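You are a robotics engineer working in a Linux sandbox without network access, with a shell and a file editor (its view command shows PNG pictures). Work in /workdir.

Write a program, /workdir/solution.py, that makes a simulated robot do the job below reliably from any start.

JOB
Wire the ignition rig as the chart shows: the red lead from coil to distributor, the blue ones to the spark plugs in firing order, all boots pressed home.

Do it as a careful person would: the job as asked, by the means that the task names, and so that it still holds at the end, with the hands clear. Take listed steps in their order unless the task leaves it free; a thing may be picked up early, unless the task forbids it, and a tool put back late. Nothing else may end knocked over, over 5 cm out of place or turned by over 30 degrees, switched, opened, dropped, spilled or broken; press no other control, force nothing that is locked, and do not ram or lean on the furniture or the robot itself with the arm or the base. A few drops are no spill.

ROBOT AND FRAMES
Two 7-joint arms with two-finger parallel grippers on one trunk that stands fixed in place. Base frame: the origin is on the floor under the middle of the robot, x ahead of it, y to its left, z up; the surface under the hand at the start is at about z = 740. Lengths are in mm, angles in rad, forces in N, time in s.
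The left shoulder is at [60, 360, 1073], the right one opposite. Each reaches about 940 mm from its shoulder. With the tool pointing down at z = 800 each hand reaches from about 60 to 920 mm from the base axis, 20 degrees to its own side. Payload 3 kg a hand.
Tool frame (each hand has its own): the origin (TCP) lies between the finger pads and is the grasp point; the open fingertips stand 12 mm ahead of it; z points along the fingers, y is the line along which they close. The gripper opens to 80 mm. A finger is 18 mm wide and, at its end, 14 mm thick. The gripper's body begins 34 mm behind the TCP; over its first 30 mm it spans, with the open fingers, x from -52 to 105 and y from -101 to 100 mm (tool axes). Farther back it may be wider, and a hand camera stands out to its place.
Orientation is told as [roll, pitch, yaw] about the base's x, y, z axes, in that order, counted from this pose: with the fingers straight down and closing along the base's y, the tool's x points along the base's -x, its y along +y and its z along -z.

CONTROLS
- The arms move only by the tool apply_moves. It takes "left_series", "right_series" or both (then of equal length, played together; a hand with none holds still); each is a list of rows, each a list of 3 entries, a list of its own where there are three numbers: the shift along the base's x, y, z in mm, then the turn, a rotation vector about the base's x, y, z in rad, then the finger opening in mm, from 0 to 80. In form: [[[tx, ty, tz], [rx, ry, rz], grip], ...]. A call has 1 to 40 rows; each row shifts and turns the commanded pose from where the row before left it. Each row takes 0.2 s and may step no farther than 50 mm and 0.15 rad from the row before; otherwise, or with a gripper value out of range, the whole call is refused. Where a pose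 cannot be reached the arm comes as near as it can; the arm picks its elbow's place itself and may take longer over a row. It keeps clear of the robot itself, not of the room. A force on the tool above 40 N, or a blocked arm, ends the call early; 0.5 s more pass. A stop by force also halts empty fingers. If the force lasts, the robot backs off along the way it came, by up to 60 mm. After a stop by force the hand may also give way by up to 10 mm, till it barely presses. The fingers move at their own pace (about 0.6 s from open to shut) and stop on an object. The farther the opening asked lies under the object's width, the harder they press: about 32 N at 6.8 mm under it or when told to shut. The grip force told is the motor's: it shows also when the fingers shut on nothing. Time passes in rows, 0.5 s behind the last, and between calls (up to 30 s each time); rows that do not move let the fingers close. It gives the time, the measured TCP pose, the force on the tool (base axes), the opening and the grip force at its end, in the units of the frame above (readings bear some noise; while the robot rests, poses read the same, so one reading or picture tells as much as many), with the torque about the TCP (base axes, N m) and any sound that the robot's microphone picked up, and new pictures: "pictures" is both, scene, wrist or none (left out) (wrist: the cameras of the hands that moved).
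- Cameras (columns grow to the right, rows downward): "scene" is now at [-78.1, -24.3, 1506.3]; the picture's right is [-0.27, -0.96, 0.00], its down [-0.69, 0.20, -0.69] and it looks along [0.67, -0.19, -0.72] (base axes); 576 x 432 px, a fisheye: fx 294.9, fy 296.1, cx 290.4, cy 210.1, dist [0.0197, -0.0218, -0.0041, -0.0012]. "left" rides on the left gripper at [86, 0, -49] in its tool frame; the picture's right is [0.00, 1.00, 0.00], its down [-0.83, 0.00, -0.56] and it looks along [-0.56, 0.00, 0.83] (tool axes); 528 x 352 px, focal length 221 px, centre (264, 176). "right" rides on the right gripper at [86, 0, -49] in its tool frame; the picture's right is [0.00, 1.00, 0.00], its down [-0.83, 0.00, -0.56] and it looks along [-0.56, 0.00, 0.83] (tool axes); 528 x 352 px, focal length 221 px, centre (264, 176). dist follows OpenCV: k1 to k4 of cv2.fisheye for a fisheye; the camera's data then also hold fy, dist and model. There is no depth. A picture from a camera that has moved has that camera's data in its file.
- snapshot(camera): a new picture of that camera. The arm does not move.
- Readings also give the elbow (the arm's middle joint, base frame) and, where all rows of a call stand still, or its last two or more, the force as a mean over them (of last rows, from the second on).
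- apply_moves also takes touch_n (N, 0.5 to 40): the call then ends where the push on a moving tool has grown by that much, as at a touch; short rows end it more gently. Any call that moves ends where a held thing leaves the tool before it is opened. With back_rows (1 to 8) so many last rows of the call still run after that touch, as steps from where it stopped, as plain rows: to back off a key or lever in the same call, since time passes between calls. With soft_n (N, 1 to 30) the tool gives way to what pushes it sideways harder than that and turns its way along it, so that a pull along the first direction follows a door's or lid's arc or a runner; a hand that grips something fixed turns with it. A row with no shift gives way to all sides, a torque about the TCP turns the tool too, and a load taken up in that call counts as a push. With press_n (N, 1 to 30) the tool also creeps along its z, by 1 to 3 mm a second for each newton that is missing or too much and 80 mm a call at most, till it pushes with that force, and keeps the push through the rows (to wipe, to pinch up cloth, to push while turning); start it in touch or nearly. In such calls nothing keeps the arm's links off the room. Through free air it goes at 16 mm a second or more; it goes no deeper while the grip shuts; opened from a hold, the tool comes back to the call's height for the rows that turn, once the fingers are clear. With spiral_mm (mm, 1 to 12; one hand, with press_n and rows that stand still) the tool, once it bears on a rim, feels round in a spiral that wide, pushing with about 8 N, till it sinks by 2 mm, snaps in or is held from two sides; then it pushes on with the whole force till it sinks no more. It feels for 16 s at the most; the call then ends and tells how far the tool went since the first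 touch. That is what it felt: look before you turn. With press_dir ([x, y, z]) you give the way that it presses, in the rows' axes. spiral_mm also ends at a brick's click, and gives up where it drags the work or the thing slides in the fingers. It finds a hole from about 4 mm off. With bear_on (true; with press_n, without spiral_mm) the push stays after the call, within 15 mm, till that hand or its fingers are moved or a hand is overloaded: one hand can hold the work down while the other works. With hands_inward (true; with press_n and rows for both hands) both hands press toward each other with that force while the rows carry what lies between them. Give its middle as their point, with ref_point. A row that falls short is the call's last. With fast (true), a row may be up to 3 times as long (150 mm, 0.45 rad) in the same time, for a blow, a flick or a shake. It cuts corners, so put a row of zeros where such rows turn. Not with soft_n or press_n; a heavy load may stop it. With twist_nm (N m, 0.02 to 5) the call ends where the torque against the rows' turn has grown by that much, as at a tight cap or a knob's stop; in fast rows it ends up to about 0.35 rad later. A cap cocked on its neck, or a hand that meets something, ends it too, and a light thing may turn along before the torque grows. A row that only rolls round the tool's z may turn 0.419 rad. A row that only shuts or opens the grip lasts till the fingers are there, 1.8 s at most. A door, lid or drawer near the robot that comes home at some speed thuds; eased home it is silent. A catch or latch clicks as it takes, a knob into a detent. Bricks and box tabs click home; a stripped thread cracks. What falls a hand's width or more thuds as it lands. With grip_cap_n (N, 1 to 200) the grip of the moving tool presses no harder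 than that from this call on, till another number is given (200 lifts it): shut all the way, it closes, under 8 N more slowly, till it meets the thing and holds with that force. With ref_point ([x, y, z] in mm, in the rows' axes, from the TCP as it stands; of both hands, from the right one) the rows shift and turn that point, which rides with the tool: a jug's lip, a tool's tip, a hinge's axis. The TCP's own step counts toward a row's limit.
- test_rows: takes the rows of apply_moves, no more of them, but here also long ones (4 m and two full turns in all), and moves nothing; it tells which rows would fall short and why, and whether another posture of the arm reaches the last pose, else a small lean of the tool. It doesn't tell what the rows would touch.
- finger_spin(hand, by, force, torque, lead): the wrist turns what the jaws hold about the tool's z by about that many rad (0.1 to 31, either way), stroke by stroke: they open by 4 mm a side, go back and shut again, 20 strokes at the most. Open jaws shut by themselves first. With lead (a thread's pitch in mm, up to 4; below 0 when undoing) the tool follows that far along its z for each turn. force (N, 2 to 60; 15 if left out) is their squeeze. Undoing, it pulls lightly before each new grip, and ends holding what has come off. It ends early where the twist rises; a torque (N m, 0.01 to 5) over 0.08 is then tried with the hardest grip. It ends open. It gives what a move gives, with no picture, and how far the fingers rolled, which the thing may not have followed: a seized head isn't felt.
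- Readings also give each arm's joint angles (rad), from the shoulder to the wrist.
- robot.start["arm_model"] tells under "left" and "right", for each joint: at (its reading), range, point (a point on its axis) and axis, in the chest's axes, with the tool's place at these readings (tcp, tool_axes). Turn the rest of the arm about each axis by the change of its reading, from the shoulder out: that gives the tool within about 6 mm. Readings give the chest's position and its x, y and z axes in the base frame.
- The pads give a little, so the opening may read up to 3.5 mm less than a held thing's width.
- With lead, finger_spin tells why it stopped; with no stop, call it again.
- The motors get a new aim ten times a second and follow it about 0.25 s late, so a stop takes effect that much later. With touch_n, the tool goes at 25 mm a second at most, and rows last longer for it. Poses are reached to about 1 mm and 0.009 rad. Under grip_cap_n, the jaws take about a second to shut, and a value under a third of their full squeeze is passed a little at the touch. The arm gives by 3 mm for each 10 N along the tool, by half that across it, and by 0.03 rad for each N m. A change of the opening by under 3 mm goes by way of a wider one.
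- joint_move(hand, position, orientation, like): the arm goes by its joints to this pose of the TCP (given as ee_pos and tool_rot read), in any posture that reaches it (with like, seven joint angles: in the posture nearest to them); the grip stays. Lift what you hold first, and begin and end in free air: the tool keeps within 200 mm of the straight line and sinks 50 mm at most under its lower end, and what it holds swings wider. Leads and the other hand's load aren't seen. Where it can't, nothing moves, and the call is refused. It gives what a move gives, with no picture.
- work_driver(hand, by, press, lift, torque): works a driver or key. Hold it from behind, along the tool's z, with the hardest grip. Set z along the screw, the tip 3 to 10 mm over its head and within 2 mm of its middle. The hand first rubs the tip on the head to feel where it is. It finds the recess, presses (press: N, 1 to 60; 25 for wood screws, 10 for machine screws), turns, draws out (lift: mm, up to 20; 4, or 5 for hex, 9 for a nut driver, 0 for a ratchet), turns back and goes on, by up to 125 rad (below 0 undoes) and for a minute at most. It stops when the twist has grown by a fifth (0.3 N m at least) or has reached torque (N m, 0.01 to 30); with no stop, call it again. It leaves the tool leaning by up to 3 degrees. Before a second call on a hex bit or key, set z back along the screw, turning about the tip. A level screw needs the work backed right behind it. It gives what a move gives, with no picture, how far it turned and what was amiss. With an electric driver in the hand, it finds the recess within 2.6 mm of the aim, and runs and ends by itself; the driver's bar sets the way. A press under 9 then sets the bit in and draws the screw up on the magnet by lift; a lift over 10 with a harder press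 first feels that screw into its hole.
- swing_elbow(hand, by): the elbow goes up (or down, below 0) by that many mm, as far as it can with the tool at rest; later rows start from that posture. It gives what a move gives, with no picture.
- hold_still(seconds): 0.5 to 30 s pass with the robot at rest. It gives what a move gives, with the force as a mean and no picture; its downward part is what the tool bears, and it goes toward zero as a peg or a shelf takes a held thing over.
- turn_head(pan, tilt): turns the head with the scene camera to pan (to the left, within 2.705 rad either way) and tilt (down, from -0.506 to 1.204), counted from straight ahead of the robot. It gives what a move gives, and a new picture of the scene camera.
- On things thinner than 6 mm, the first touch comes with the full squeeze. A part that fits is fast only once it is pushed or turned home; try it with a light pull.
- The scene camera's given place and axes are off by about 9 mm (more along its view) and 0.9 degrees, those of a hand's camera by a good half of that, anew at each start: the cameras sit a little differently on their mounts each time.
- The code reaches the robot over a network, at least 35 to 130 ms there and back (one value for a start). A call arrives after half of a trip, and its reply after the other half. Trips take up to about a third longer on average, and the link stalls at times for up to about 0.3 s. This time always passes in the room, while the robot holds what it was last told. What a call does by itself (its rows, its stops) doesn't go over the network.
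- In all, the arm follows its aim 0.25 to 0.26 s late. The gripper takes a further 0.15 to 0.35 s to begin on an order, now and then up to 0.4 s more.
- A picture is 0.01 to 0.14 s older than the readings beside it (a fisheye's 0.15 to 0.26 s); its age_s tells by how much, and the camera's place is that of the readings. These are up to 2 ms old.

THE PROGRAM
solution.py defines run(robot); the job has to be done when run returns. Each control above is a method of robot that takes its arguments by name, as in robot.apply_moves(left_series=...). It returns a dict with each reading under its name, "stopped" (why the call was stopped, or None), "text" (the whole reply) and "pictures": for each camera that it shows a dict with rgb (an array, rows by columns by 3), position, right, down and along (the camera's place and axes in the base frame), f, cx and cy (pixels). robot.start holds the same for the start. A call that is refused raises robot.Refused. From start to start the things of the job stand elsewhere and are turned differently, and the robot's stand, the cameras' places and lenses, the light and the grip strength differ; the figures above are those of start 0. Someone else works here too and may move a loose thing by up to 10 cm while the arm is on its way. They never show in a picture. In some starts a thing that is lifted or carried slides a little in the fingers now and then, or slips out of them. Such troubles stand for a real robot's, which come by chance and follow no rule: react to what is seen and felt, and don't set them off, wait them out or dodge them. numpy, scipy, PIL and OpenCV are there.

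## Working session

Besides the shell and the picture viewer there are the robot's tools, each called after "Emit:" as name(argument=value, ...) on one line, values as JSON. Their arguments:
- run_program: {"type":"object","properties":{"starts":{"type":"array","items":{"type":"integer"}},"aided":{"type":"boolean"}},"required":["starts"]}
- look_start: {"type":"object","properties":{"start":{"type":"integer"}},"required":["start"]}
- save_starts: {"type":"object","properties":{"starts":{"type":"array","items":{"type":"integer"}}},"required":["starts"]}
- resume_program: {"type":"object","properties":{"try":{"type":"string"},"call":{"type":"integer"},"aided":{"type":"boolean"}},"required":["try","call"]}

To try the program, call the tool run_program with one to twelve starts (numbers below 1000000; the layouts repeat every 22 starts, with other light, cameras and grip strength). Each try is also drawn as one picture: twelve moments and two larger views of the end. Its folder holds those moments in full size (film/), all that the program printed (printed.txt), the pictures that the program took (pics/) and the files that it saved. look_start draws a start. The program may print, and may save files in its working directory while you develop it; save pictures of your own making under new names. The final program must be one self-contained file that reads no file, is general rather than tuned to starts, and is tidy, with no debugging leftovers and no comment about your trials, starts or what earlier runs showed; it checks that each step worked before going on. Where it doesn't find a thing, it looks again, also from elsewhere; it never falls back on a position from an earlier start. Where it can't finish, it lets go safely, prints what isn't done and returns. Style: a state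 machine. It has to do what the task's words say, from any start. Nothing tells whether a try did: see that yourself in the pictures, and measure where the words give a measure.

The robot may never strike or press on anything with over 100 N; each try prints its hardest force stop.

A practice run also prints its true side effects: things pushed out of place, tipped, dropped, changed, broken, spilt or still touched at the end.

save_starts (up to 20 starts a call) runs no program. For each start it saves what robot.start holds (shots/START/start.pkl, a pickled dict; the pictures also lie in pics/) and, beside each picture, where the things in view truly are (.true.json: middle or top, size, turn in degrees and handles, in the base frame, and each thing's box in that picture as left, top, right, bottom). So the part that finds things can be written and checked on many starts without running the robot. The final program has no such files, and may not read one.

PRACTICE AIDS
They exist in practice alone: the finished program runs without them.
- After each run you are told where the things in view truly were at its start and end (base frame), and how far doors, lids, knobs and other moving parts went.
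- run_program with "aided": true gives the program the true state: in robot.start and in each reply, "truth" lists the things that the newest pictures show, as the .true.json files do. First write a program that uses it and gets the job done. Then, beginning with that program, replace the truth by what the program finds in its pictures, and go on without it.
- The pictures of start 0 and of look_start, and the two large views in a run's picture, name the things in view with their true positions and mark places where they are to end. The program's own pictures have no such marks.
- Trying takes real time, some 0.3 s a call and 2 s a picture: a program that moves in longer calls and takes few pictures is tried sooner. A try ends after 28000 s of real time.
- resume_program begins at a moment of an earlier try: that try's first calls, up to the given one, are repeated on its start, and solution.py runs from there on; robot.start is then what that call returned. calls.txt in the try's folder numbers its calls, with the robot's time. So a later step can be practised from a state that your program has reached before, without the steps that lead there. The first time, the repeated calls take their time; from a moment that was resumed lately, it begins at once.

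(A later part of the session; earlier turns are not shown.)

```bash
cd /workdir; for s in 0 9 16 17; do echo "=== $s"; cut -c1-230 runs/022_start$s/log.txt; done
```

```text
=== 0
rig [ 657.  -209.8  739.6] -0.06
  S0 #50 t93 views 9 cpu 4 r -10,-276,9@-24-18,-216,9@-24L | b -109,96,8@9--93,45,9@12R | b -109,-55,8@-28--114,-87,9@-16R | b -48,398,8@19--21,337,9@18R | b -103,246,10@12--97,225,13@-15XL
E1 uncross -1  left grip 0.05 back 46 cost 4.2 from [-143, 239, 17] to [-55, 538, 19] cpu 1
     #82 force left [-1.2, -1.2, 6.9] [-143, 239, 19]
  S1 #102 t167 views 9 cpu 4 r 18,-217,9@-22--5,-279,9@-35R | b -33,468,9@-10--10,533,9@-8L | b -109,95,8@10--93,45,9@12R | b -47,397,8@21--21,337,9@17R | b -110,-55,9@-27--115,-87,9@-16R
E2 aside  left grip 0.35 back 0 cost 1.9 from [-47, 397, 16] to [-9, 668, 19] cpu 1
  S2 #155 t239 views 9 cpu 4 r 18,-217,9@-25--9,-276,9@-26R | b -7,667,8@-3--3,584,9@-10R | b -109,95,8@10--93,45,9@12R | b -33,468,9@-10--10,532,9@-6L | b -110,-55,9@-28--115,-87,9@-18R
E3 aside  left grip 0.35 back 0 cost 2.2 from [-109, 95, 16] to [-60, 418, 19] cpu 1
  S3 #208 t313 views 9 cpu 4 r 18,-217,9@-25--9,-277,9@-22R | b -8,667,8@-2--4,585,9@-11R | b -33,468,9@-10--10,533,9@-10L | b -57,418,8@0--47,330,9@-10R | b -85,-60,8@-80--118,-80,9@-70R
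E4 aside  left grip 0.05 back 82 cost 10.8 from [-147, -2, 13] to [-192, 212, 19] cpu 1
  S4 #260 t384 views 9 cpu 4 r 19,-217,9@-25--10,-276,9@-24R | b -58,418,8@0--47,330,9@-11R | b -112,229,9@-16--107,207,9@-6R | b -33,468,9@-9--10,533,9@-9L | b -8,666,14@1--3,585,9@-8R
E5 aside  left grip 0.05 back 43 cost 8.5 from [-154, 240, 13] to [-153, 288, 19] cpu 1
  S5 #311 t457 views 9 cpu 4 r 19,-217,9@-24--9,-276,9@-25R | b -57,417,8@0--47,330,9@-12R | b -8,666,13@-1--2,585,9@-11R | b -33,468,9@-9--10,533,9@-9L | b -109,287,8@-3--103,243,9@-0R
E6 aside  right grip 0.35 back 0 cost 2.1 from [-11, -276, 17] to [-72, -316, 19] cpu 1
  S6 #364 t529 views 9 cpu 4 r -43,-232,9@-4--72,-317,9@-17R | b -33,468,9@-9--10,533,9@-9L | b -57,418,8@0--47,330,9@-11R | b -109,288,8@-3--103,243,9@3R | b -7,666,14@1--3,585,9@-10R
E7 seat coil right grip 0.35 back 0 cost 0.0 from [-45, -232, 17] to [-73, -120, 53] cpu 0
  S7 #420 t606 views 9 cpu 4 r coil--174,-286,9@-61R | b -57,417,8@-1--48,330,9@-10R | b -8,667,8@-3--3,584,9@-9R | b -109,287,8@-3--103,242,9@4R | b -33,468,9@-10--10,533,9@-9L
E8 seat centre right grip 0.72 back 0 cost 0.0 from [-175, -285, 17] to [0, -7, 149] cpu 1
  S8 #470 t684 views 11 cpu 4 b -8,667,8@-3--4,585,9@-11R | b -33,468,9@-10--10,533,9@-9L | b -57,417,9@0--47,330,9@-11R | b -109,288,8@-3--103,243,9@2R
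E9 seat plug 2 left grip 0.35 back 0 cost 0.0 from [-109, 288, 16] to [-90, 229, 53] cpu 0
  S9 #530 t765 views 11 cpu 4 b plug 2--278,47,9@-90R | b -33,468,9@-10--10,533,9@-10L | b -7,667,8@-3--3,585,9@-10R | b -58,417,8@0--47,330,9@-10R
E10 seat plug 4 left grip 0.35 back 0 cost 0.0 from [-58, 417, 16] to [-90, 137, 53] cpu 0
  S10 #592 t854 views 11 cpu 5 b plug 4--274,-46,9@-89R | b -7,666,12@0--3,585,9@-10R | b -33,468,9@-9--10,533,9@-10L | b plug 2--266,45,9@-88R
E11 seat plug 3 left grip -0.20 back 0 cost 0.5 from [-7, 666, 20] to [-91, 183, 52] cpu 1
    gripped w 16.0 true-held [-0.6 -0.2  4.3] tilt 90 vs 80
    carried w 16.0 true-held [-0.2  0.2  4.3] tilt 100 vs 90
     #648 spiral ['the left tool went since the first touch: [11.7, 0.4, 2.8]', 'stopped in row 5 (left hand): it sank and bears again, or is held from two sides; the commanded pose is now the measured one']
  S11 #658 t951 views 11 cpu 5 b plug 3--253,-3,17@-83R | b -33,459,9@-6--12,533,9@-4L | b plug 4--274,-47,9@-93R | b plug 2--261,42,10@-89R
E12 turn over  left grip -0.20 back 0 cost 0.9 from [-33, 459, 16] to [-29, 665, 75] cpu 2
    gripped w 15.8 true-held [ 2.4 -0.3  0.9] tilt 93 vs 86
    carried w 15.7 true-held [ 2.4 -0.7  1.2] tilt 94 vs 90
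  S12 #717 t1032 views 11 cpu 5 b plug 3--252,-3,17@-84R | b -17,555,8@9--48,455,9@-47XL | b plug 4--274,-47,9@-92R | b plug 2--262,52,10@-84R
E13 uncross +1  left grip 0.35 back 0 cost 0.4 from [-17, 555, 16] to [-9, 462, 19] cpu 1
    carried w 15.8 true-held [-0.7  0.3  0.9] tilt 97 vs 90
  S13 #775 t1108 views 11 cpu 4 b -8,460,9@-0-5,534,9@2L | b plug 3--253,-4,17@-86R | b plug 2--263,52,10@-84R | b plug 4--274,-46,9@-91R
E14 turn over  left grip -0.20 back 0 cost 0.9 from [-8, 460, 16] to [-29, 665, 75] cpu 2
    gripped w 16.0 true-held [1.4 0.5 1.9] tilt 93 vs 85
    carried w 15.9 true-held [ 2.  -0.3  1.7] tilt 95 vs 90
  S14 #833 t1188 views 11 cpu 4 b plug 3--252,-4,17@-83R | b -16,556,8@14--46,446,9@-48XL | b plug 4--274,-47,9@-92R | b plug 2--262,51,10@-83R
E15 uncross +1  left grip 0.35 back 0 cost 0.4 from [-16, 556, 16] to [-9, 462, 19] cpu 2
  S15 #891 t1262 views 11 cpu 4 b plug 3--252,-4,17@-85R | b -7,462,9@3-0,531,9@2L | b plug 4--274,-47,9@-90R | b plug 2--261,42,10@-94R
E16 aside  left grip 0.35 back 0 cost 0.4 from [-7, 462, 17] to [-9, 582, 19] cpu 0
    gripped w 15.8 true-held [-0.1  0.6  0.3] tilt 94 vs 85
     #931 joint_move heard=thud stopped=stopped (left hand): the held thing left the tool; the commanded pose 
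carry: stopped (left hand): the held thing left the tool; the commanded pose is now the measured one
  S16 #935 t1347 views 17 cpu 9 b 1,457,8@2-0,531,9@4L | b plug 3--253,-4,17@-82R | b plug 4--274,-47,9@-91R | b plug 2-?-256,47,25@-77R
E17 turn over  left grip -0.20 back 0 cost 0.9 from [1, 457, 16] to [-29, 665, 75] cpu 2
    gripped w 15.9 true-held [1.6 0.4 1. ] tilt 94 vs 86
    carried w 15.9 true-held [1.7 0.2 1.1] tilt 95 vs 90
  S17 #1010 t1428 views 11 cpu 5 b plug 3--252,-4,18@-87R | b plug 4--274,-48,9@-92R | b -16,536,8@7--45,447,9@-47XL | b plug 2--261,43,10@-92R
E18 uncross -1  left grip -0.20 back 0 cost 2.9 from [-46, 449, 17] to [-9, 538, 19] cpu 2
    gripped w 17.7 true-held [1.4 0.2 2.2] tilt 98 vs 85
    carried w 17.7 true-held [1.1 0.2 1.5] tilt 102 vs 90
  S18 #1068 t1534 views 17 cpu 11 b plug 3--253,-3,16@-82R | b -62,634,8@59--6,538,9@-0XL | b plug 4--274,-47,9@-91R | b plug 2-?-259,46,21@-80R
E19 uncross -1  left grip 0.35 back 0 cost 2.4 from [-8, 538, 17] to [-9, 538, 19] cpu 1
    gripped w 18.2 true-held [ 0.3  0.4 -0.9] tilt 98 vs 90
    carried w 18.2 true-held [-0.2 -0.3 -0.9] tilt 102 vs 90
  S19 #1142 t1612 views 11 cpu 5 b -58,631,8@56--7,538,9@-2XL | b plug 3--253,-3,17@-84R | b plug 4--274,-46,9@-92R | b plug 2--262,52,10@-84R
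E20 uncross +1  left grip 0.35 back 0 cost 0.4 from [-58, 631, 16] to [-9, 462, 19] cpu 0
  S20 #1199 t1690 views 11 cpu 5 b -7,462,9@0-8,525,9@-1L | b plug 3--253,-3,16@-84R | b plug 4--274,-47,9@-90R | b plug 2--261,43,10@-91R
E21 aside  left grip 0.35 back 0 cost 0.4 from [-7, 462, 17] to [-9, 582, 19] cpu 0
    gripped w 16.0 true-held [ 0.3 -0.  -0.2] tilt 94 vs 86
  S21 #1257 t1770 views 11 cpu 5 b -7,582,9@3-0,651,9@6L | b plug 3--253,-3,17@-83R | b plug 4--274,-46,9@-92R | b plug 2--261,41,10@-93R
E22 turn over  left grip -0.20 back 0 cost 0.9 from [-7, 582, 16] to [-29, 665, 75] cpu 2
    gripped w 15.9 true-held [ 0.3 -0.2  4.2] tilt 93 vs 82
    carried w 15.9 true-held [0.3 0.  3.9] tilt 96 vs 90
  S22 #1315 t1850 views 11 cpu 5 b 20,614,8@-4--7,485,9@-27R | b plug 3--252,-4,17@-83R | b plug 4--274,-46,9@-91R | b plug 2--261,42,12@-92R
E23 seat plug 1 left grip -0.20 back 0 cost 0.5 from [20, 614, 16] to [-90, 275, 53] cpu 1
    gripped w 15.8 true-held [0.4 0.4 4.6] tilt 90 vs 79
    carried w 15.8 true-held [ 0.2 -0.1  4.6] tilt 101 vs 90
     #1370 spiral ['the left tool went since the first touch: [6.2, 0.3, 1.9]', 'stopped in row 5 (left hand): it sank and bears again, or is held from two sides; the commanded pose is now the measured one']
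  S23 #1379 t1967 views 14 cpu 9 b plug 1--260,45,10@-88R | b plug 4--274,-47,9@-90R | b plug 3--250,-2,17@-79R | b plug 2-?-255,49,19@-76R
E24 seat near left left grip 0.72 back 0 cost 6.8 from [-260, 47, 18] to [-22, 30, 149] cpu 0
grasp: the boot is no longer where it was
  S24 #1433 t2025 views 8 cpu 4 b plug 3--250,-2,17@-80R | b plug 4--274,-48,9@-90R | b plug 2--260,44,9@-91R | b plug 1--56,274,10@2R
Not done: plug 1 to the near left tower; plug 3 to the far left tower; plug 4 to the far right tower; plug 2 to the near right tower
sim 2025 real 1811 cpu 158 setbacks 2 errands 24
=== 9
rig [656.9 -59.6 739.7] 0.04
  S0 #49 t95 views 9 cpu 4 r -60,-161,10@16--44,-225,9@14R | b -74,339,8@-14--84,273,9@-15R | b -180,26,8@-47--211,5,9@-79XL | b -103,-33,8@-1--98,-99,9@-3R | b -124,221,8@13--105,162,9@10R
E1 aside  left grip -0.20 back 0 cost 0.9 from [-103, -33, 16] to [-11, 658, 19] cpu 1
    gripped w 15.9 true-held [0.7 0.2 4.2] tilt 90 vs 79
     #87 joint_move heard=thud stopped=stopped (left hand): the held thing left the tool; the commanded pose 
carry: stopped (left hand): the held thing left the tool; the commanded pose is now the measured one
  S1 #91 t159 views 9 cpu 4 r -61,-161,10@15--44,-225,9@14R | b 21,347,9@-6--122,158,21@-70R | b -180,26,8@-45--211,5,9@-79XL | b -125,221,9@12--108,168,9@16R | b -74,339,8@-15--84,272,9@-15R
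E2 uncross -1  left grip -0.20 back 0 cost 2.1 from [-212, 7, 17] to [-10, 538, 19] cpu 3
  S2 #145 t237 views 9 cpu 4 r -60,-161,10@15--43,-225,10@15R | b -19,425,9@-13--6,537,9@-1L | b -132,213,8@21--114,172,9@27R | b 16,345,9@-3--127,141,9@-67R | b -74,338,8@-13--84,273,9@-15R
E3 aside  left grip -0.05 back 46 cost 4.4 from [-147, 184, 22] to [-56, 582, 19] cpu 1
  S3 #198 t312 views 9 cpu 4 r -60,-161,10@15--44,-225,10@14R | b -19,425,9@-13--6,537,9@1L | b -81,312,8@-26--84,273,9@-16R | b -16,604,9@-12--9,581,9@2R | b -133,213,8@21--114,172,9@24R
E4 aside  left grip -0.20 back 0 cost 5.3 from [-81, 312, 16] to [-110, 408, 19] cpu 1
    gripped w 16.0 true-held [-0.2  0.   4.9] tilt 90 vs 79
     #242 force left [0.9, 1.4, 6.7] [-109, 408, 21]
    carried w 16.0 true-held [-1.  -0.2  4.8] tilt 97 vs 90
  S4 #250 t386 views 9 cpu 4 r -60,-162,9@16--43,-226,9@16R | b -19,425,9@-13--6,537,9@3L | b -16,604,9@-11--9,581,9@1R | b -107,408,8@-1--95,313,9@-12R | b -133,213,8@21--114,172,9@24R
E5 seat coil right grip 0.35 back 0 cost 0.0 from [-62, -162, 17] to [-73, -121, 53] cpu 0
  S5 #303 t464 views 9 cpu 4 r coil--198,-297,9@-71R | b -19,426,9@-14--5,537,9@2L | b -106,408,8@-2--96,313,9@-12R | b -15,604,10@-11--9,581,9@1R | b -133,213,8@20--114,172,9@25R
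E6 seat centre right grip 0.72 back 0 cost 0.0 from [-199, -295, 17] to [0, -7, 149] cpu 0
  S6 #352 t536 views 11 cpu 5 b -16,604,9@-11--9,581,9@1R | b -133,213,8@20--114,172,9@25R | b -19,425,9@-13--6,537,9@1L | b -107,408,8@-1--95,313,9@-11R
E7 seat plug 2 left grip 0.35 back 0 cost 0.0 from [-133, 213, 16] to [-90, 229, 53] cpu 0
  S7 #410 t620 views 11 cpu 4 b plug 2--263,47,9@-85R | b -19,425,9@-14--6,537,9@0L | b -15,603,9@-10--9,581,9@2R | b -107,408,8@-0--96,313,9@-12R
E8 seat plug 4 left grip 0.35 back 0 cost 0.0 from [-107, 408, 16] to [-90, 137, 53] cpu 0
  S8 #470 t706 views 11 cpu 4 b -19,425,9@-12--6,537,9@-1L | b -15,604,8@-12--9,581,9@2R | b plug 2--263,46,9@-87R | b plug 4--270,-46,9@-85R
E9 turn over  left grip -0.20 back 0 cost 2.1 from [-19, 425, 17] to [-130, 535, 75] cpu 1
    gripped w 15.8 true-held [2.6 0.4 1.4] tilt 95 vs 86
    carried w 15.8 true-held [1.8 0.  1.6] tilt 96 vs 90
  S9 #526 t784 views 11 cpu 4 b -98,494,8@1--136,328,9@-36R | b plug 2--263,46,9@-88R | b -15,604,8@-12--8,581,9@1R | b plug 4--270,-46,9@-86R
E10 seat plug 3 left grip 0.35 back 0 cost 0.0 from [-98, 494, 16] to [-90, 183, 53] cpu 1
  S10 #586 t870 views 11 cpu 4 b plug 3--265,1,16@-86R | b -15,604,8@-11--9,581,9@-1R | b plug 4--270,-45,9@-87R | b plug 2--262,45,9@-85R
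E11 aside  left grip -0.05 back 43 cost 2.7 from [-57, 611, 14] to [-54, 658, 19] cpu 1
  S11 #642 t942 views 11 cpu 4 b -11,657,9@-3--4,609,9@1R | b plug 3--265,1,16@-82R | b plug 4--271,-46,9@-87R | b plug 2--262,45,9@-85R
E12 seat plug 1 left grip -0.20 back 0 cost 0.5 from [-11, 657, 17] to [-90, 275, 52] cpu 1
    gripped w 15.8 true-held [-0.5  0.2  5.1] tilt 90 vs 78
    carried w 15.8 true-held [-0.5  0.1  5.3] tilt 101 vs 90
  S12 #702 t1049 views 14 cpu 10 b plug 1--208,88,10@-62R | b plug 3--265,1,16@-89R | b plug 2--261,45,9@-85R | b plug 4-?-269,-47,10@-85R
E13 seat near left left grip 0.72 back 0 cost 1.4 from [-208, 90, 18] to [-22, 30, 149] cpu 1
    carried w 17.8 true-held [ 2.6 -0.1 -0.5] tilt 10 vs 0
  S13 #772 t1128 views 8 cpu 3 b plug 2--261,45,9@-84R | b plug 3--265,1,17@-93R | b plug 4--270,-46,9@-88R
E14 seat far left left grip 0.72 back 0 cost 0.0 from [-265, 3, 25] to [21, 29, 151] cpu 0
    carried w 17.8 true-held [ 2.1 -0.4 -1.6] tilt 1 vs 0
  S14 #824 t1206 views 8 cpu 3 b plug 4--270,-47,9@-86R | b plug 2--261,46,9@-84R
E15 seat far right right grip 0.72 back 0 cost 1.1 from [-270, -45, 17] to [22, -30, 149] cpu 0
     #858 joint_move heard=thud stopped=None
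     #859 joint_move heard=None stopped=stopped (right hand): the held thing left the tool; the commanded pose
carry: stopped (right hand): the held thing left the tool; the commanded pose is now the measured one
  S15 #865 t1289 views 14 cpu 8 b plug 4--229,-31,10@-72R | b plug 2-?-244,53,27@-62R
E16 draw by cable  right grip 0.05 back 34 cost 4.7 from [-238, 3, 24] to [-204, -18, 23] cpu 1
  S16 #924 t1347 views 8 cpu 4 b plug 2--254,48,9@-82R | b plug 4--187,-49,9@-65R
E17 seat far right right grip 0.72 back 0 cost 5.5 from [-188, -47, 17] to [22, -30, 149] cpu 0
  S17 #974 t1413 views 8 cpu 4 b plug 2--255,48,9@-84R
E18 seat near right right grip 0.72 back 0 cost 5.8 from [-255, 50, 17] to [-22, -30, 149] cpu 0
  S18 #1024 t1482 views 8 cpu 3 
All five leads are wired and pressed home.
sim 1482 real 1387 cpu 107 setbacks 2 errands 18
=== 16
rig [ 606.9 -109.6  739.6] 0.05
  S0 #50 t88 views 9 cpu 4 r -166,-150,9@-8--157,-196,9@0R | b -78,407,9@29--40,351,9@29R | b -84,112,8@-1--80,46,9@-2R | b -214,130,9@15--190,67,9@16R | b -209,-39,10@23--199,-57,16@-3XL
E1 uncross -1  left grip 0.05 back 106 cost 3.9 from [-306, -44, 19] to [-116, 538, 19] cpu 3
  S1 #102 t164 views 9 cpu 4 r -167,-150,9@-7--156,-196,9@2R | b -77,407,8@29--40,352,9@28R | b -6,517,10@16--10,539,10@4L | b -213,131,8@14--189,68,9@15R | b -84,112,8@-1--79,46,9@-2R
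E2 aside  left grip -0.20 back 0 cost 0.9 from [-77, 407, 16] to [-11, 658, 19] cpu 2
    gripped w 16.4 true-held [-0.6  0.   3.6] tilt 90 vs 82
    carried w 16.4 true-held [-0.7 -0.3  3.4] tilt 97 vs 90
  S2 #153 t236 views 9 cpu 4 r -167,-150,9@-5--157,-195,9@0R | b -7,657,14@1--20,547,11@-19R | b -5,517,10@17--10,567,11@12L | b -85,112,8@-1--79,46,9@-1R | b -213,131,8@15--190,68,9@14R
E3 aside  left grip 0.35 back 0 cost 1.9 from [-85, 112, 16] to [-10, 438, 19] cpu 1
  S3 #204 t306 views 9 cpu 4 r -167,-151,9@-5--156,-196,9@3R | b -6,658,8@-3--19,548,10@-24R | b -9,439,8@-0-0,356,9@-9R | b -5,517,10@17--10,568,11@12L | b -212,130,8@16--190,68,9@15R
E4 seat coil right grip 0.35 back 0 cost 0.0 from [-169, -150, 17] to [-73, -121, 53] cpu 1
  S4 #257 t379 views 9 cpu 4 r coil--169,-281,9@-59R | b -10,438,8@-1--1,356,9@-9R | b -7,656,14@1--19,547,11@-21R | b -5,517,10@17--10,567,11@11L | b -213,131,9@16--189,68,9@14R
E5 seat centre right grip 0.72 back 0 cost 0.0 from [-170, -280, 17] to [0, -7, 149] cpu 1
  S5 #304 t458 views 11 cpu 4 b -9,439,8@-1--1,356,9@-9R | b -5,517,11@17--11,567,13@11L | b -7,656,14@0--20,547,13@-21R | b -212,131,9@14--189,68,9@15R
E6 seat plug 2 left grip 0.35 back 0 cost 0.0 from [-212, 131, 16] to [-90, 229, 52] cpu 0
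  S6 #361 t543 views 11 cpu 5 b plug 2--276,44,9@-90R | b -5,517,11@18--10,567,12@12L | b -9,439,8@-0--1,356,9@-9R | b -7,656,14@0--20,547,12@-22R
E7 seat plug 4 left grip 0.35 back 0 cost 0.0 from [-9, 439, 16] to [-90, 137, 53] cpu 1
  S7 #420 t625 views 11 cpu 5 b plug 4--262,-50,9@-84R | b -7,657,14@1--20,548,14@-21R | b -5,517,11@18--11,567,12@11L | b plug 2--259,44,9@-86R
E8 seat plug 3 left grip -0.20 back 0 cost 0.5 from [-7, 657, 22] to [-92, 183, 52] cpu 1
    gripped w 16.1 true-held [0.2 0.6 4.4] tilt 90 vs 80
    carried w 16.1 true-held [0.1 0.3 3.7] tilt 101 vs 90
  S8 #480 t712 views 11 cpu 4 b -4,517,11@18--11,570,10@13L | b plug 3--192,4,9@-65R | b plug 2--257,45,9@-81R | b plug 4--262,-51,9@-86R
E9 turn over  left grip -0.20 back 0 cost 0.9 from [-4, 517, 18] to [-31, 665, 75] cpu 2
    gripped w 16.0 true-held [2.7 0.4 1.1] tilt 94 vs 85
    carried w 16.0 true-held [2.7 0.5 0.6] tilt 95 vs 90
  S9 #537 t793 views 11 cpu 5 b plug 2--257,44,9@-84R | b 15,614,8@-5--12,491,9@-26R | b plug 3--193,4,9@-64R | b plug 4--262,-51,9@-87R
E10 seat plug 1 left grip -0.20 back 0 cost 0.5 from [15, 614, 16] to [-90, 275, 53] cpu 1
    gripped w 16.0 true-held [-0.8 -0.3  5. ] tilt 90 vs 79
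    carried w 14.7 true-held [-1.2 -0.5  7.3] tilt 114 vs 90
     #589 spiral ['the left tool went since the first touch: [3.4, 1.8, 8.4]', 'stopped in row 5 (left hand): the held thing left the tool; the commanded pose is now the measured one']
seat: the fingers stand 0.0 mm apart, not 16
  S10 #596 t902 views 17 cpu 11 b plug 4--262,-51,9@-85R | b plug 3--192,3,9@-65R | b plug 2--257,45,9@-82R | b -61,277,39@-9-?-207,36,4@-63R
E11 seat plug 1 left grip 0.35 back 0 cost 0.0 from [-61, 277, 46] to [-89, 275, 52] cpu 0
    gripped w 15.4 true-held [-1.7  0.3 -0.6] tilt 104 vs 80
    carried w 15.3 true-held [-4.8 -0.6  3.1] tilt 53 vs 90
     #663 spiral ['the left tool went since the first touch: [28.5, -0.1, -9.0]', 'stopped in row 5 (left hand): it sank and bears again, or is held from two sides; the commanded pose is now the measured one']
  S11 #671 t994 views 8 cpu 5 b plug 1--182,102,10@-55R | b plug 3--192,3,9@-66R | b plug 2--256,44,9@-83R | b plug 4--261,-51,9@-85R
E12 seat near left left grip 0.72 back 0 cost 4.9 from [-183, 104, 18] to [-22, 30, 149] cpu 1
    gripped w 18.4 true-held [ 0.6  0.3 -0.4] tilt 82 vs 87
     #716 spiral ['the left tool went since the first touch: [0.0, 0.0, -5.3]', 'stopped in row 5 (left hand): it sank and bears again, or is held from two sides; the commanded pose is now the measured one']
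  S12 #725 t1078 views 8 cpu 4 b plug 2--256,45,9@-82R | b plug 3--192,4,9@-66R | b plug 4--261,-50,9@-86R
E13 draw by cable  right grip 0.05 back 178 cost 3.9 from [-274, 163, 23] to [-273, 175, 23] cpu 1
     #761 force right [-1.3, -3.1, 6.8] [-273, 176, 26]
  S13 #768 t1135 views 8 cpu 3 b plug 2--255,46,9@-83R | b plug 4--261,-50,9@-88R | b plug 3--223,9,9@-75R
E14 draw  right grip 0.05 back 0 cost 0.2 from [-223, 11, 17] to [-265, -3, 23] cpu 0
     #803 force right [-1.2, 2.9, 3.9] [-265, -2, 25]
  S14 #810 t1188 views 8 cpu 4 b plug 2--254,45,10@-81R | b plug 4--260,-51,9@-88R | b plug 3--265,-2,20@-90R
E15 seat far left left grip 0.72 back 0 cost 0.0 from [-265, 0, 27] to [21, 30, 149] cpu 0
  S15 #862 t1262 views 8 cpu 3 b plug 2--254,46,9@-83R | b plug 4--260,-51,9@-90R
E16 seat far right right grip 0.72 back 0 cost 12.1 from [-260, -49, 17] to [22, -30, 149] cpu 0
  S16 #910 t1332 views 8 cpu 4 b plug 2--251,46,9@-83R
E17 seat near right right grip 0.72 back 0 cost 11.3 from [-251, 48, 17] to [-22, -30, 149] cpu 0
  S17 #960 t1399 views 8 cpu 4 
All five leads are wired and pressed home.
sim 1399 real 1370 cpu 107 setbacks 1 errands 17
=== 17
rig [ 706.8 -109.5  740. ] 0.02
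  S0 #51 t99 views 9 cpu 4 r -46,-151,9@64--13,-166,9@78R | b -121,215,8@7--106,150,9@8R | b -69,14,10@80--111,32,9@69L | b -152,353,8@-7--155,286,9@-10R | b -147,92,8@-3--143,26,9@-4R
E1 aside  left grip 0.35 back 0 cost 0.5 from [-147, 92, 16] to [-10, 648, 19] cpu 3
  S1 #105 t178 views 9 cpu 4 r -46,-151,9@65--13,-166,9@78R | b -69,14,10@80--111,32,9@71L | b -121,215,8@7--107,150,9@7R | b -9,646,13@1--12,551,9@-14R | b -151,353,8@-9--154,286,9@-9R
E2 aside  left grip 0.35 back 0 cost 1.4 from [-121, 215, 16] to [-10, 508, 19] cpu 1
  S2 #159 t256 views 9 cpu 4 r -46,-151,9@66--13,-166,9@79R | b -69,14,10@80--111,33,10@72L | b -9,647,13@0--12,551,9@-15R | b -9,507,8@-1--6,418,9@-11R | b -152,353,8@-10--155,286,9@-7R
E3 aside  left grip 0.35 back 0 cost 5.5 from [-152, 353, 16] to [-85, 388, 19] cpu 1
  S3 #213 t332 views 9 cpu 4 r -46,-151,9@65--13,-166,9@80R | b -84,389,8@2--66,303,9@-5R | b -8,508,8@-2--5,418,9@-10R | b -69,14,9@79--111,32,9@70L | b -9,647,13@1--12,551,9@-15R
E4 aside  left grip 0.35 back 0 cost 5.5 from [-84, 389, 16] to [-85, 388, 19] cpu 1
  S4 #267 t407 views 9 cpu 4 r -46,-151,9@65--13,-166,9@77R | b -9,508,8@-2--5,418,8@-11R | b -69,13,10@80--111,32,10@71L | b -83,388,8@1--67,302,9@-6R | b -8,647,13@0--13,551,9@-15R
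E5 aside  left grip 0.35 back 0 cost 5.5 from [-83, 388, 16] to [-85, 388, 19] cpu 1
  S5 #321 t483 views 9 cpu 4 r -46,-151,9@64--13,-166,9@79R | b -85,387,8@0--76,303,9@-10R | b -8,507,8@-2--5,418,9@-11R | b -69,14,10@80--111,32,9@70L | b -8,647,13@0--12,551,9@-19R
E6 aside  left grip 0.35 back 0 cost 5.5 from [-85, 387, 16] to [-85, 388, 19] cpu 1
  S6 #374 t556 views 9 cpu 4 r -46,-151,10@66--13,-166,9@77R | b -9,507,8@-2--6,418,9@-11R | b -69,14,10@80--112,32,10@70L | b -83,387,8@-1--77,303,9@-10R | b -9,647,12@-0--12,550,9@-13R
E7 aside  left grip 0.05 back 58 cost 10.6 from [-132, -24, 14] to [-168, 258, 19] cpu 1
  S7 #427 t629 views 9 cpu 4 r -46,-151,9@65--13,-166,9@78R | b -116,218,9@6--107,257,9@-5L | b -9,507,8@-2--5,418,9@-11R | b -8,646,12@-1--12,551,9@-15R | b -83,387,8@-1--78,304,9@-11R
E8 turn over  left grip -0.20 back 0 cost 6.9 from [-116, 218, 17] to [-130, 255, 75] cpu 3
    gripped w 15.9 true-held [ 1.7 -0.5  1.7] tilt 95 vs 87
  S8 #482 t709 views 9 cpu 4 r -46,-151,9@67--13,-166,9@78R | b -90,200,8@-6--125,71,9@-30R | b -83,388,8@-1--77,304,9@-9R | b -8,508,8@-1--5,419,9@-12R | b -8,647,12@-1--12,551,9@-15R
E9 seat coil right grip -0.20 back 0 cost 4.4 from [-47, -153, 17] to [-73, -121, 53] cpu 1
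    gripped w 16.8 true-held [-0.5  0.5  5.2] tilt 90 vs 73
    carried w 16.3 true-held [-0.7 -0.2  5.5] tilt 111 vs 90
     #532 spiral ['the right tool went since the first touch: [6.4, -1.3, 11.2]', 'stopped in row 5 (right hand): the held thing left the tool; the commanded pose is now the measured one']
seat: the fingers stand 0.0 mm apart, not 18
  S9 #539 t800 views 9 cpu 4 r -131,-280,9@-46--48,-120,43@-3L | b -8,647,13@-0--13,551,9@-14R | b -9,508,8@-2--5,418,9@-10R | b -83,387,8@-1--77,304,9@-10R | b -90,201,8@-8--125,70,9@-30R
E10 seat coil right grip 0.35 back 0 cost 0.0 from [-50, -120, 51] to [-73, -121, 53] cpu 0
    gripped w 18.1 true-held [-1.   0.6 -0.4] tilt 98 vs 89
     #575 joint_move heard=None stopped=stopped (right hand): the force on the tool passed its limit at 40 N (
carry: stopped (right hand): the force on the tool passed its limit at 40 N (the readings are from after the stop); the commanded pose is now the measured one
  S10 #580 t859 views 9 cpu 4 r -126,-270,9@-47--56,-131,9@-13L | b -83,388,8@-2--78,304,9@-11R | b -8,508,8@-2--6,418,9@-10R | b -9,647,12@-0--12,551,9@-15R | b -90,200,8@-6--125,71,9@-31R
E11 seat coil right grip 0.35 back 0 cost 0.0 from [-58, -131, 17] to [-73, -121, 53] cpu 0
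  S11 #636 t938 views 9 cpu 4 r coil--195,-290,9@-69R | b -83,387,8@-2--77,304,9@-11R | b -8,507,8@-1--5,418,9@-10R | b -90,200,8@-7--125,70,9@-29R | b -8,647,8@-3--12,551,9@-18R
E12 seat centre right grip 0.72 back 0 cost 0.0 from [-196, -289, 17] to [0, -7, 149] cpu 0
  S12 #687 t1018 views 11 cpu 4 b -9,507,8@-1--6,418,9@-11R | b -83,387,8@-1--77,304,9@-9R | b -9,647,8@-3--13,551,9@-16R | b -90,200,8@-7--125,71,9@-30R
E13 seat plug 2 left grip 0.35 back 0 cost 0.0 from [-90, 200, 16] to [-90, 229, 53] cpu 0
  S13 #747 t1104 views 11 cpu 5 b plug 2--256,50,9@-82R | b -8,647,8@-3--12,551,9@-19R | b -82,387,8@-2--77,304,9@-11R | b -8,507,8@-2--5,418,9@-11R
E14 seat plug 4 left grip 0.35 back 0 cost 0.0 from [-82, 387, 16] to [-90, 137, 53] cpu 1
  S14 #809 t1192 views 11 cpu 5 b -8,647,8@-2--13,551,9@-17R | b -9,507,8@-1--6,418,9@-10R | b plug 4--258,-45,9@-84R | b plug 2--254,49,9@-84R
E15 seat plug 3 left grip 0.35 back 0 cost 0.0 from [-9, 507, 16] to [-90, 183, 53] cpu 0
  S15 #871 t1280 views 11 cpu 4 b plug 3--254,2,17@-76R | b -9,647,8@-2--13,551,9@-16R | b plug 2--253,48,10@-85R | b plug 4--258,-46,9@-86R
E16 seat plug 1 left grip -0.20 back 0 cost 0.5 from [-9, 647, 16] to [-90, 275, 53] cpu 1
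    gripped w 15.7 true-held [ 0.5 -0.3  4.4] tilt 90 vs 80
    carried w 15.6 true-held [ 0.7 -0.   4.5] tilt 100 vs 90
  S16 #932 t1366 views 8 cpu 4 b plug 1--208,87,10@-63R | b plug 3--254,2,16@-76R | b plug 2--253,49,9@-84R | b plug 4--258,-46,9@-86R
E17 seat near left left grip 0.72 back 0 cost 0.8 from [-209, 89, 18] to [-22, 30, 149] cpu 1
  S17 #983 t1441 views 8 cpu 4 b plug 2--254,49,9@-81R | b plug 3--254,2,16@-74R | b plug 4--258,-46,9@-86R
E18 seat far left left grip 0.72 back 0 cost 1.3 from [-254, 4, 24] to [21, 30, 149] cpu 1
  S18 #1037 t1525 views 8 cpu 4 b plug 4--258,-46,9@-85R | b plug 2--254,50,9@-83R
E19 seat far right right grip 0.72 back 0 cost 6.3 from [-258, -44, 17] to [22, -30, 149] cpu 0
  S19 #1088 t1598 views 8 cpu 4 b plug 2--252,50,9@-84R
E20 seat near right right grip 0.72 back 0 cost 11.2 from [-252, 52, 17] to [-22, -30, 149] cpu 0
  S20 #1138 t1670 views 8 cpu 4 
All five leads are wired and pressed home.
sim 1670 real 1549 cpu 114 setbacks 2 errands 20
```

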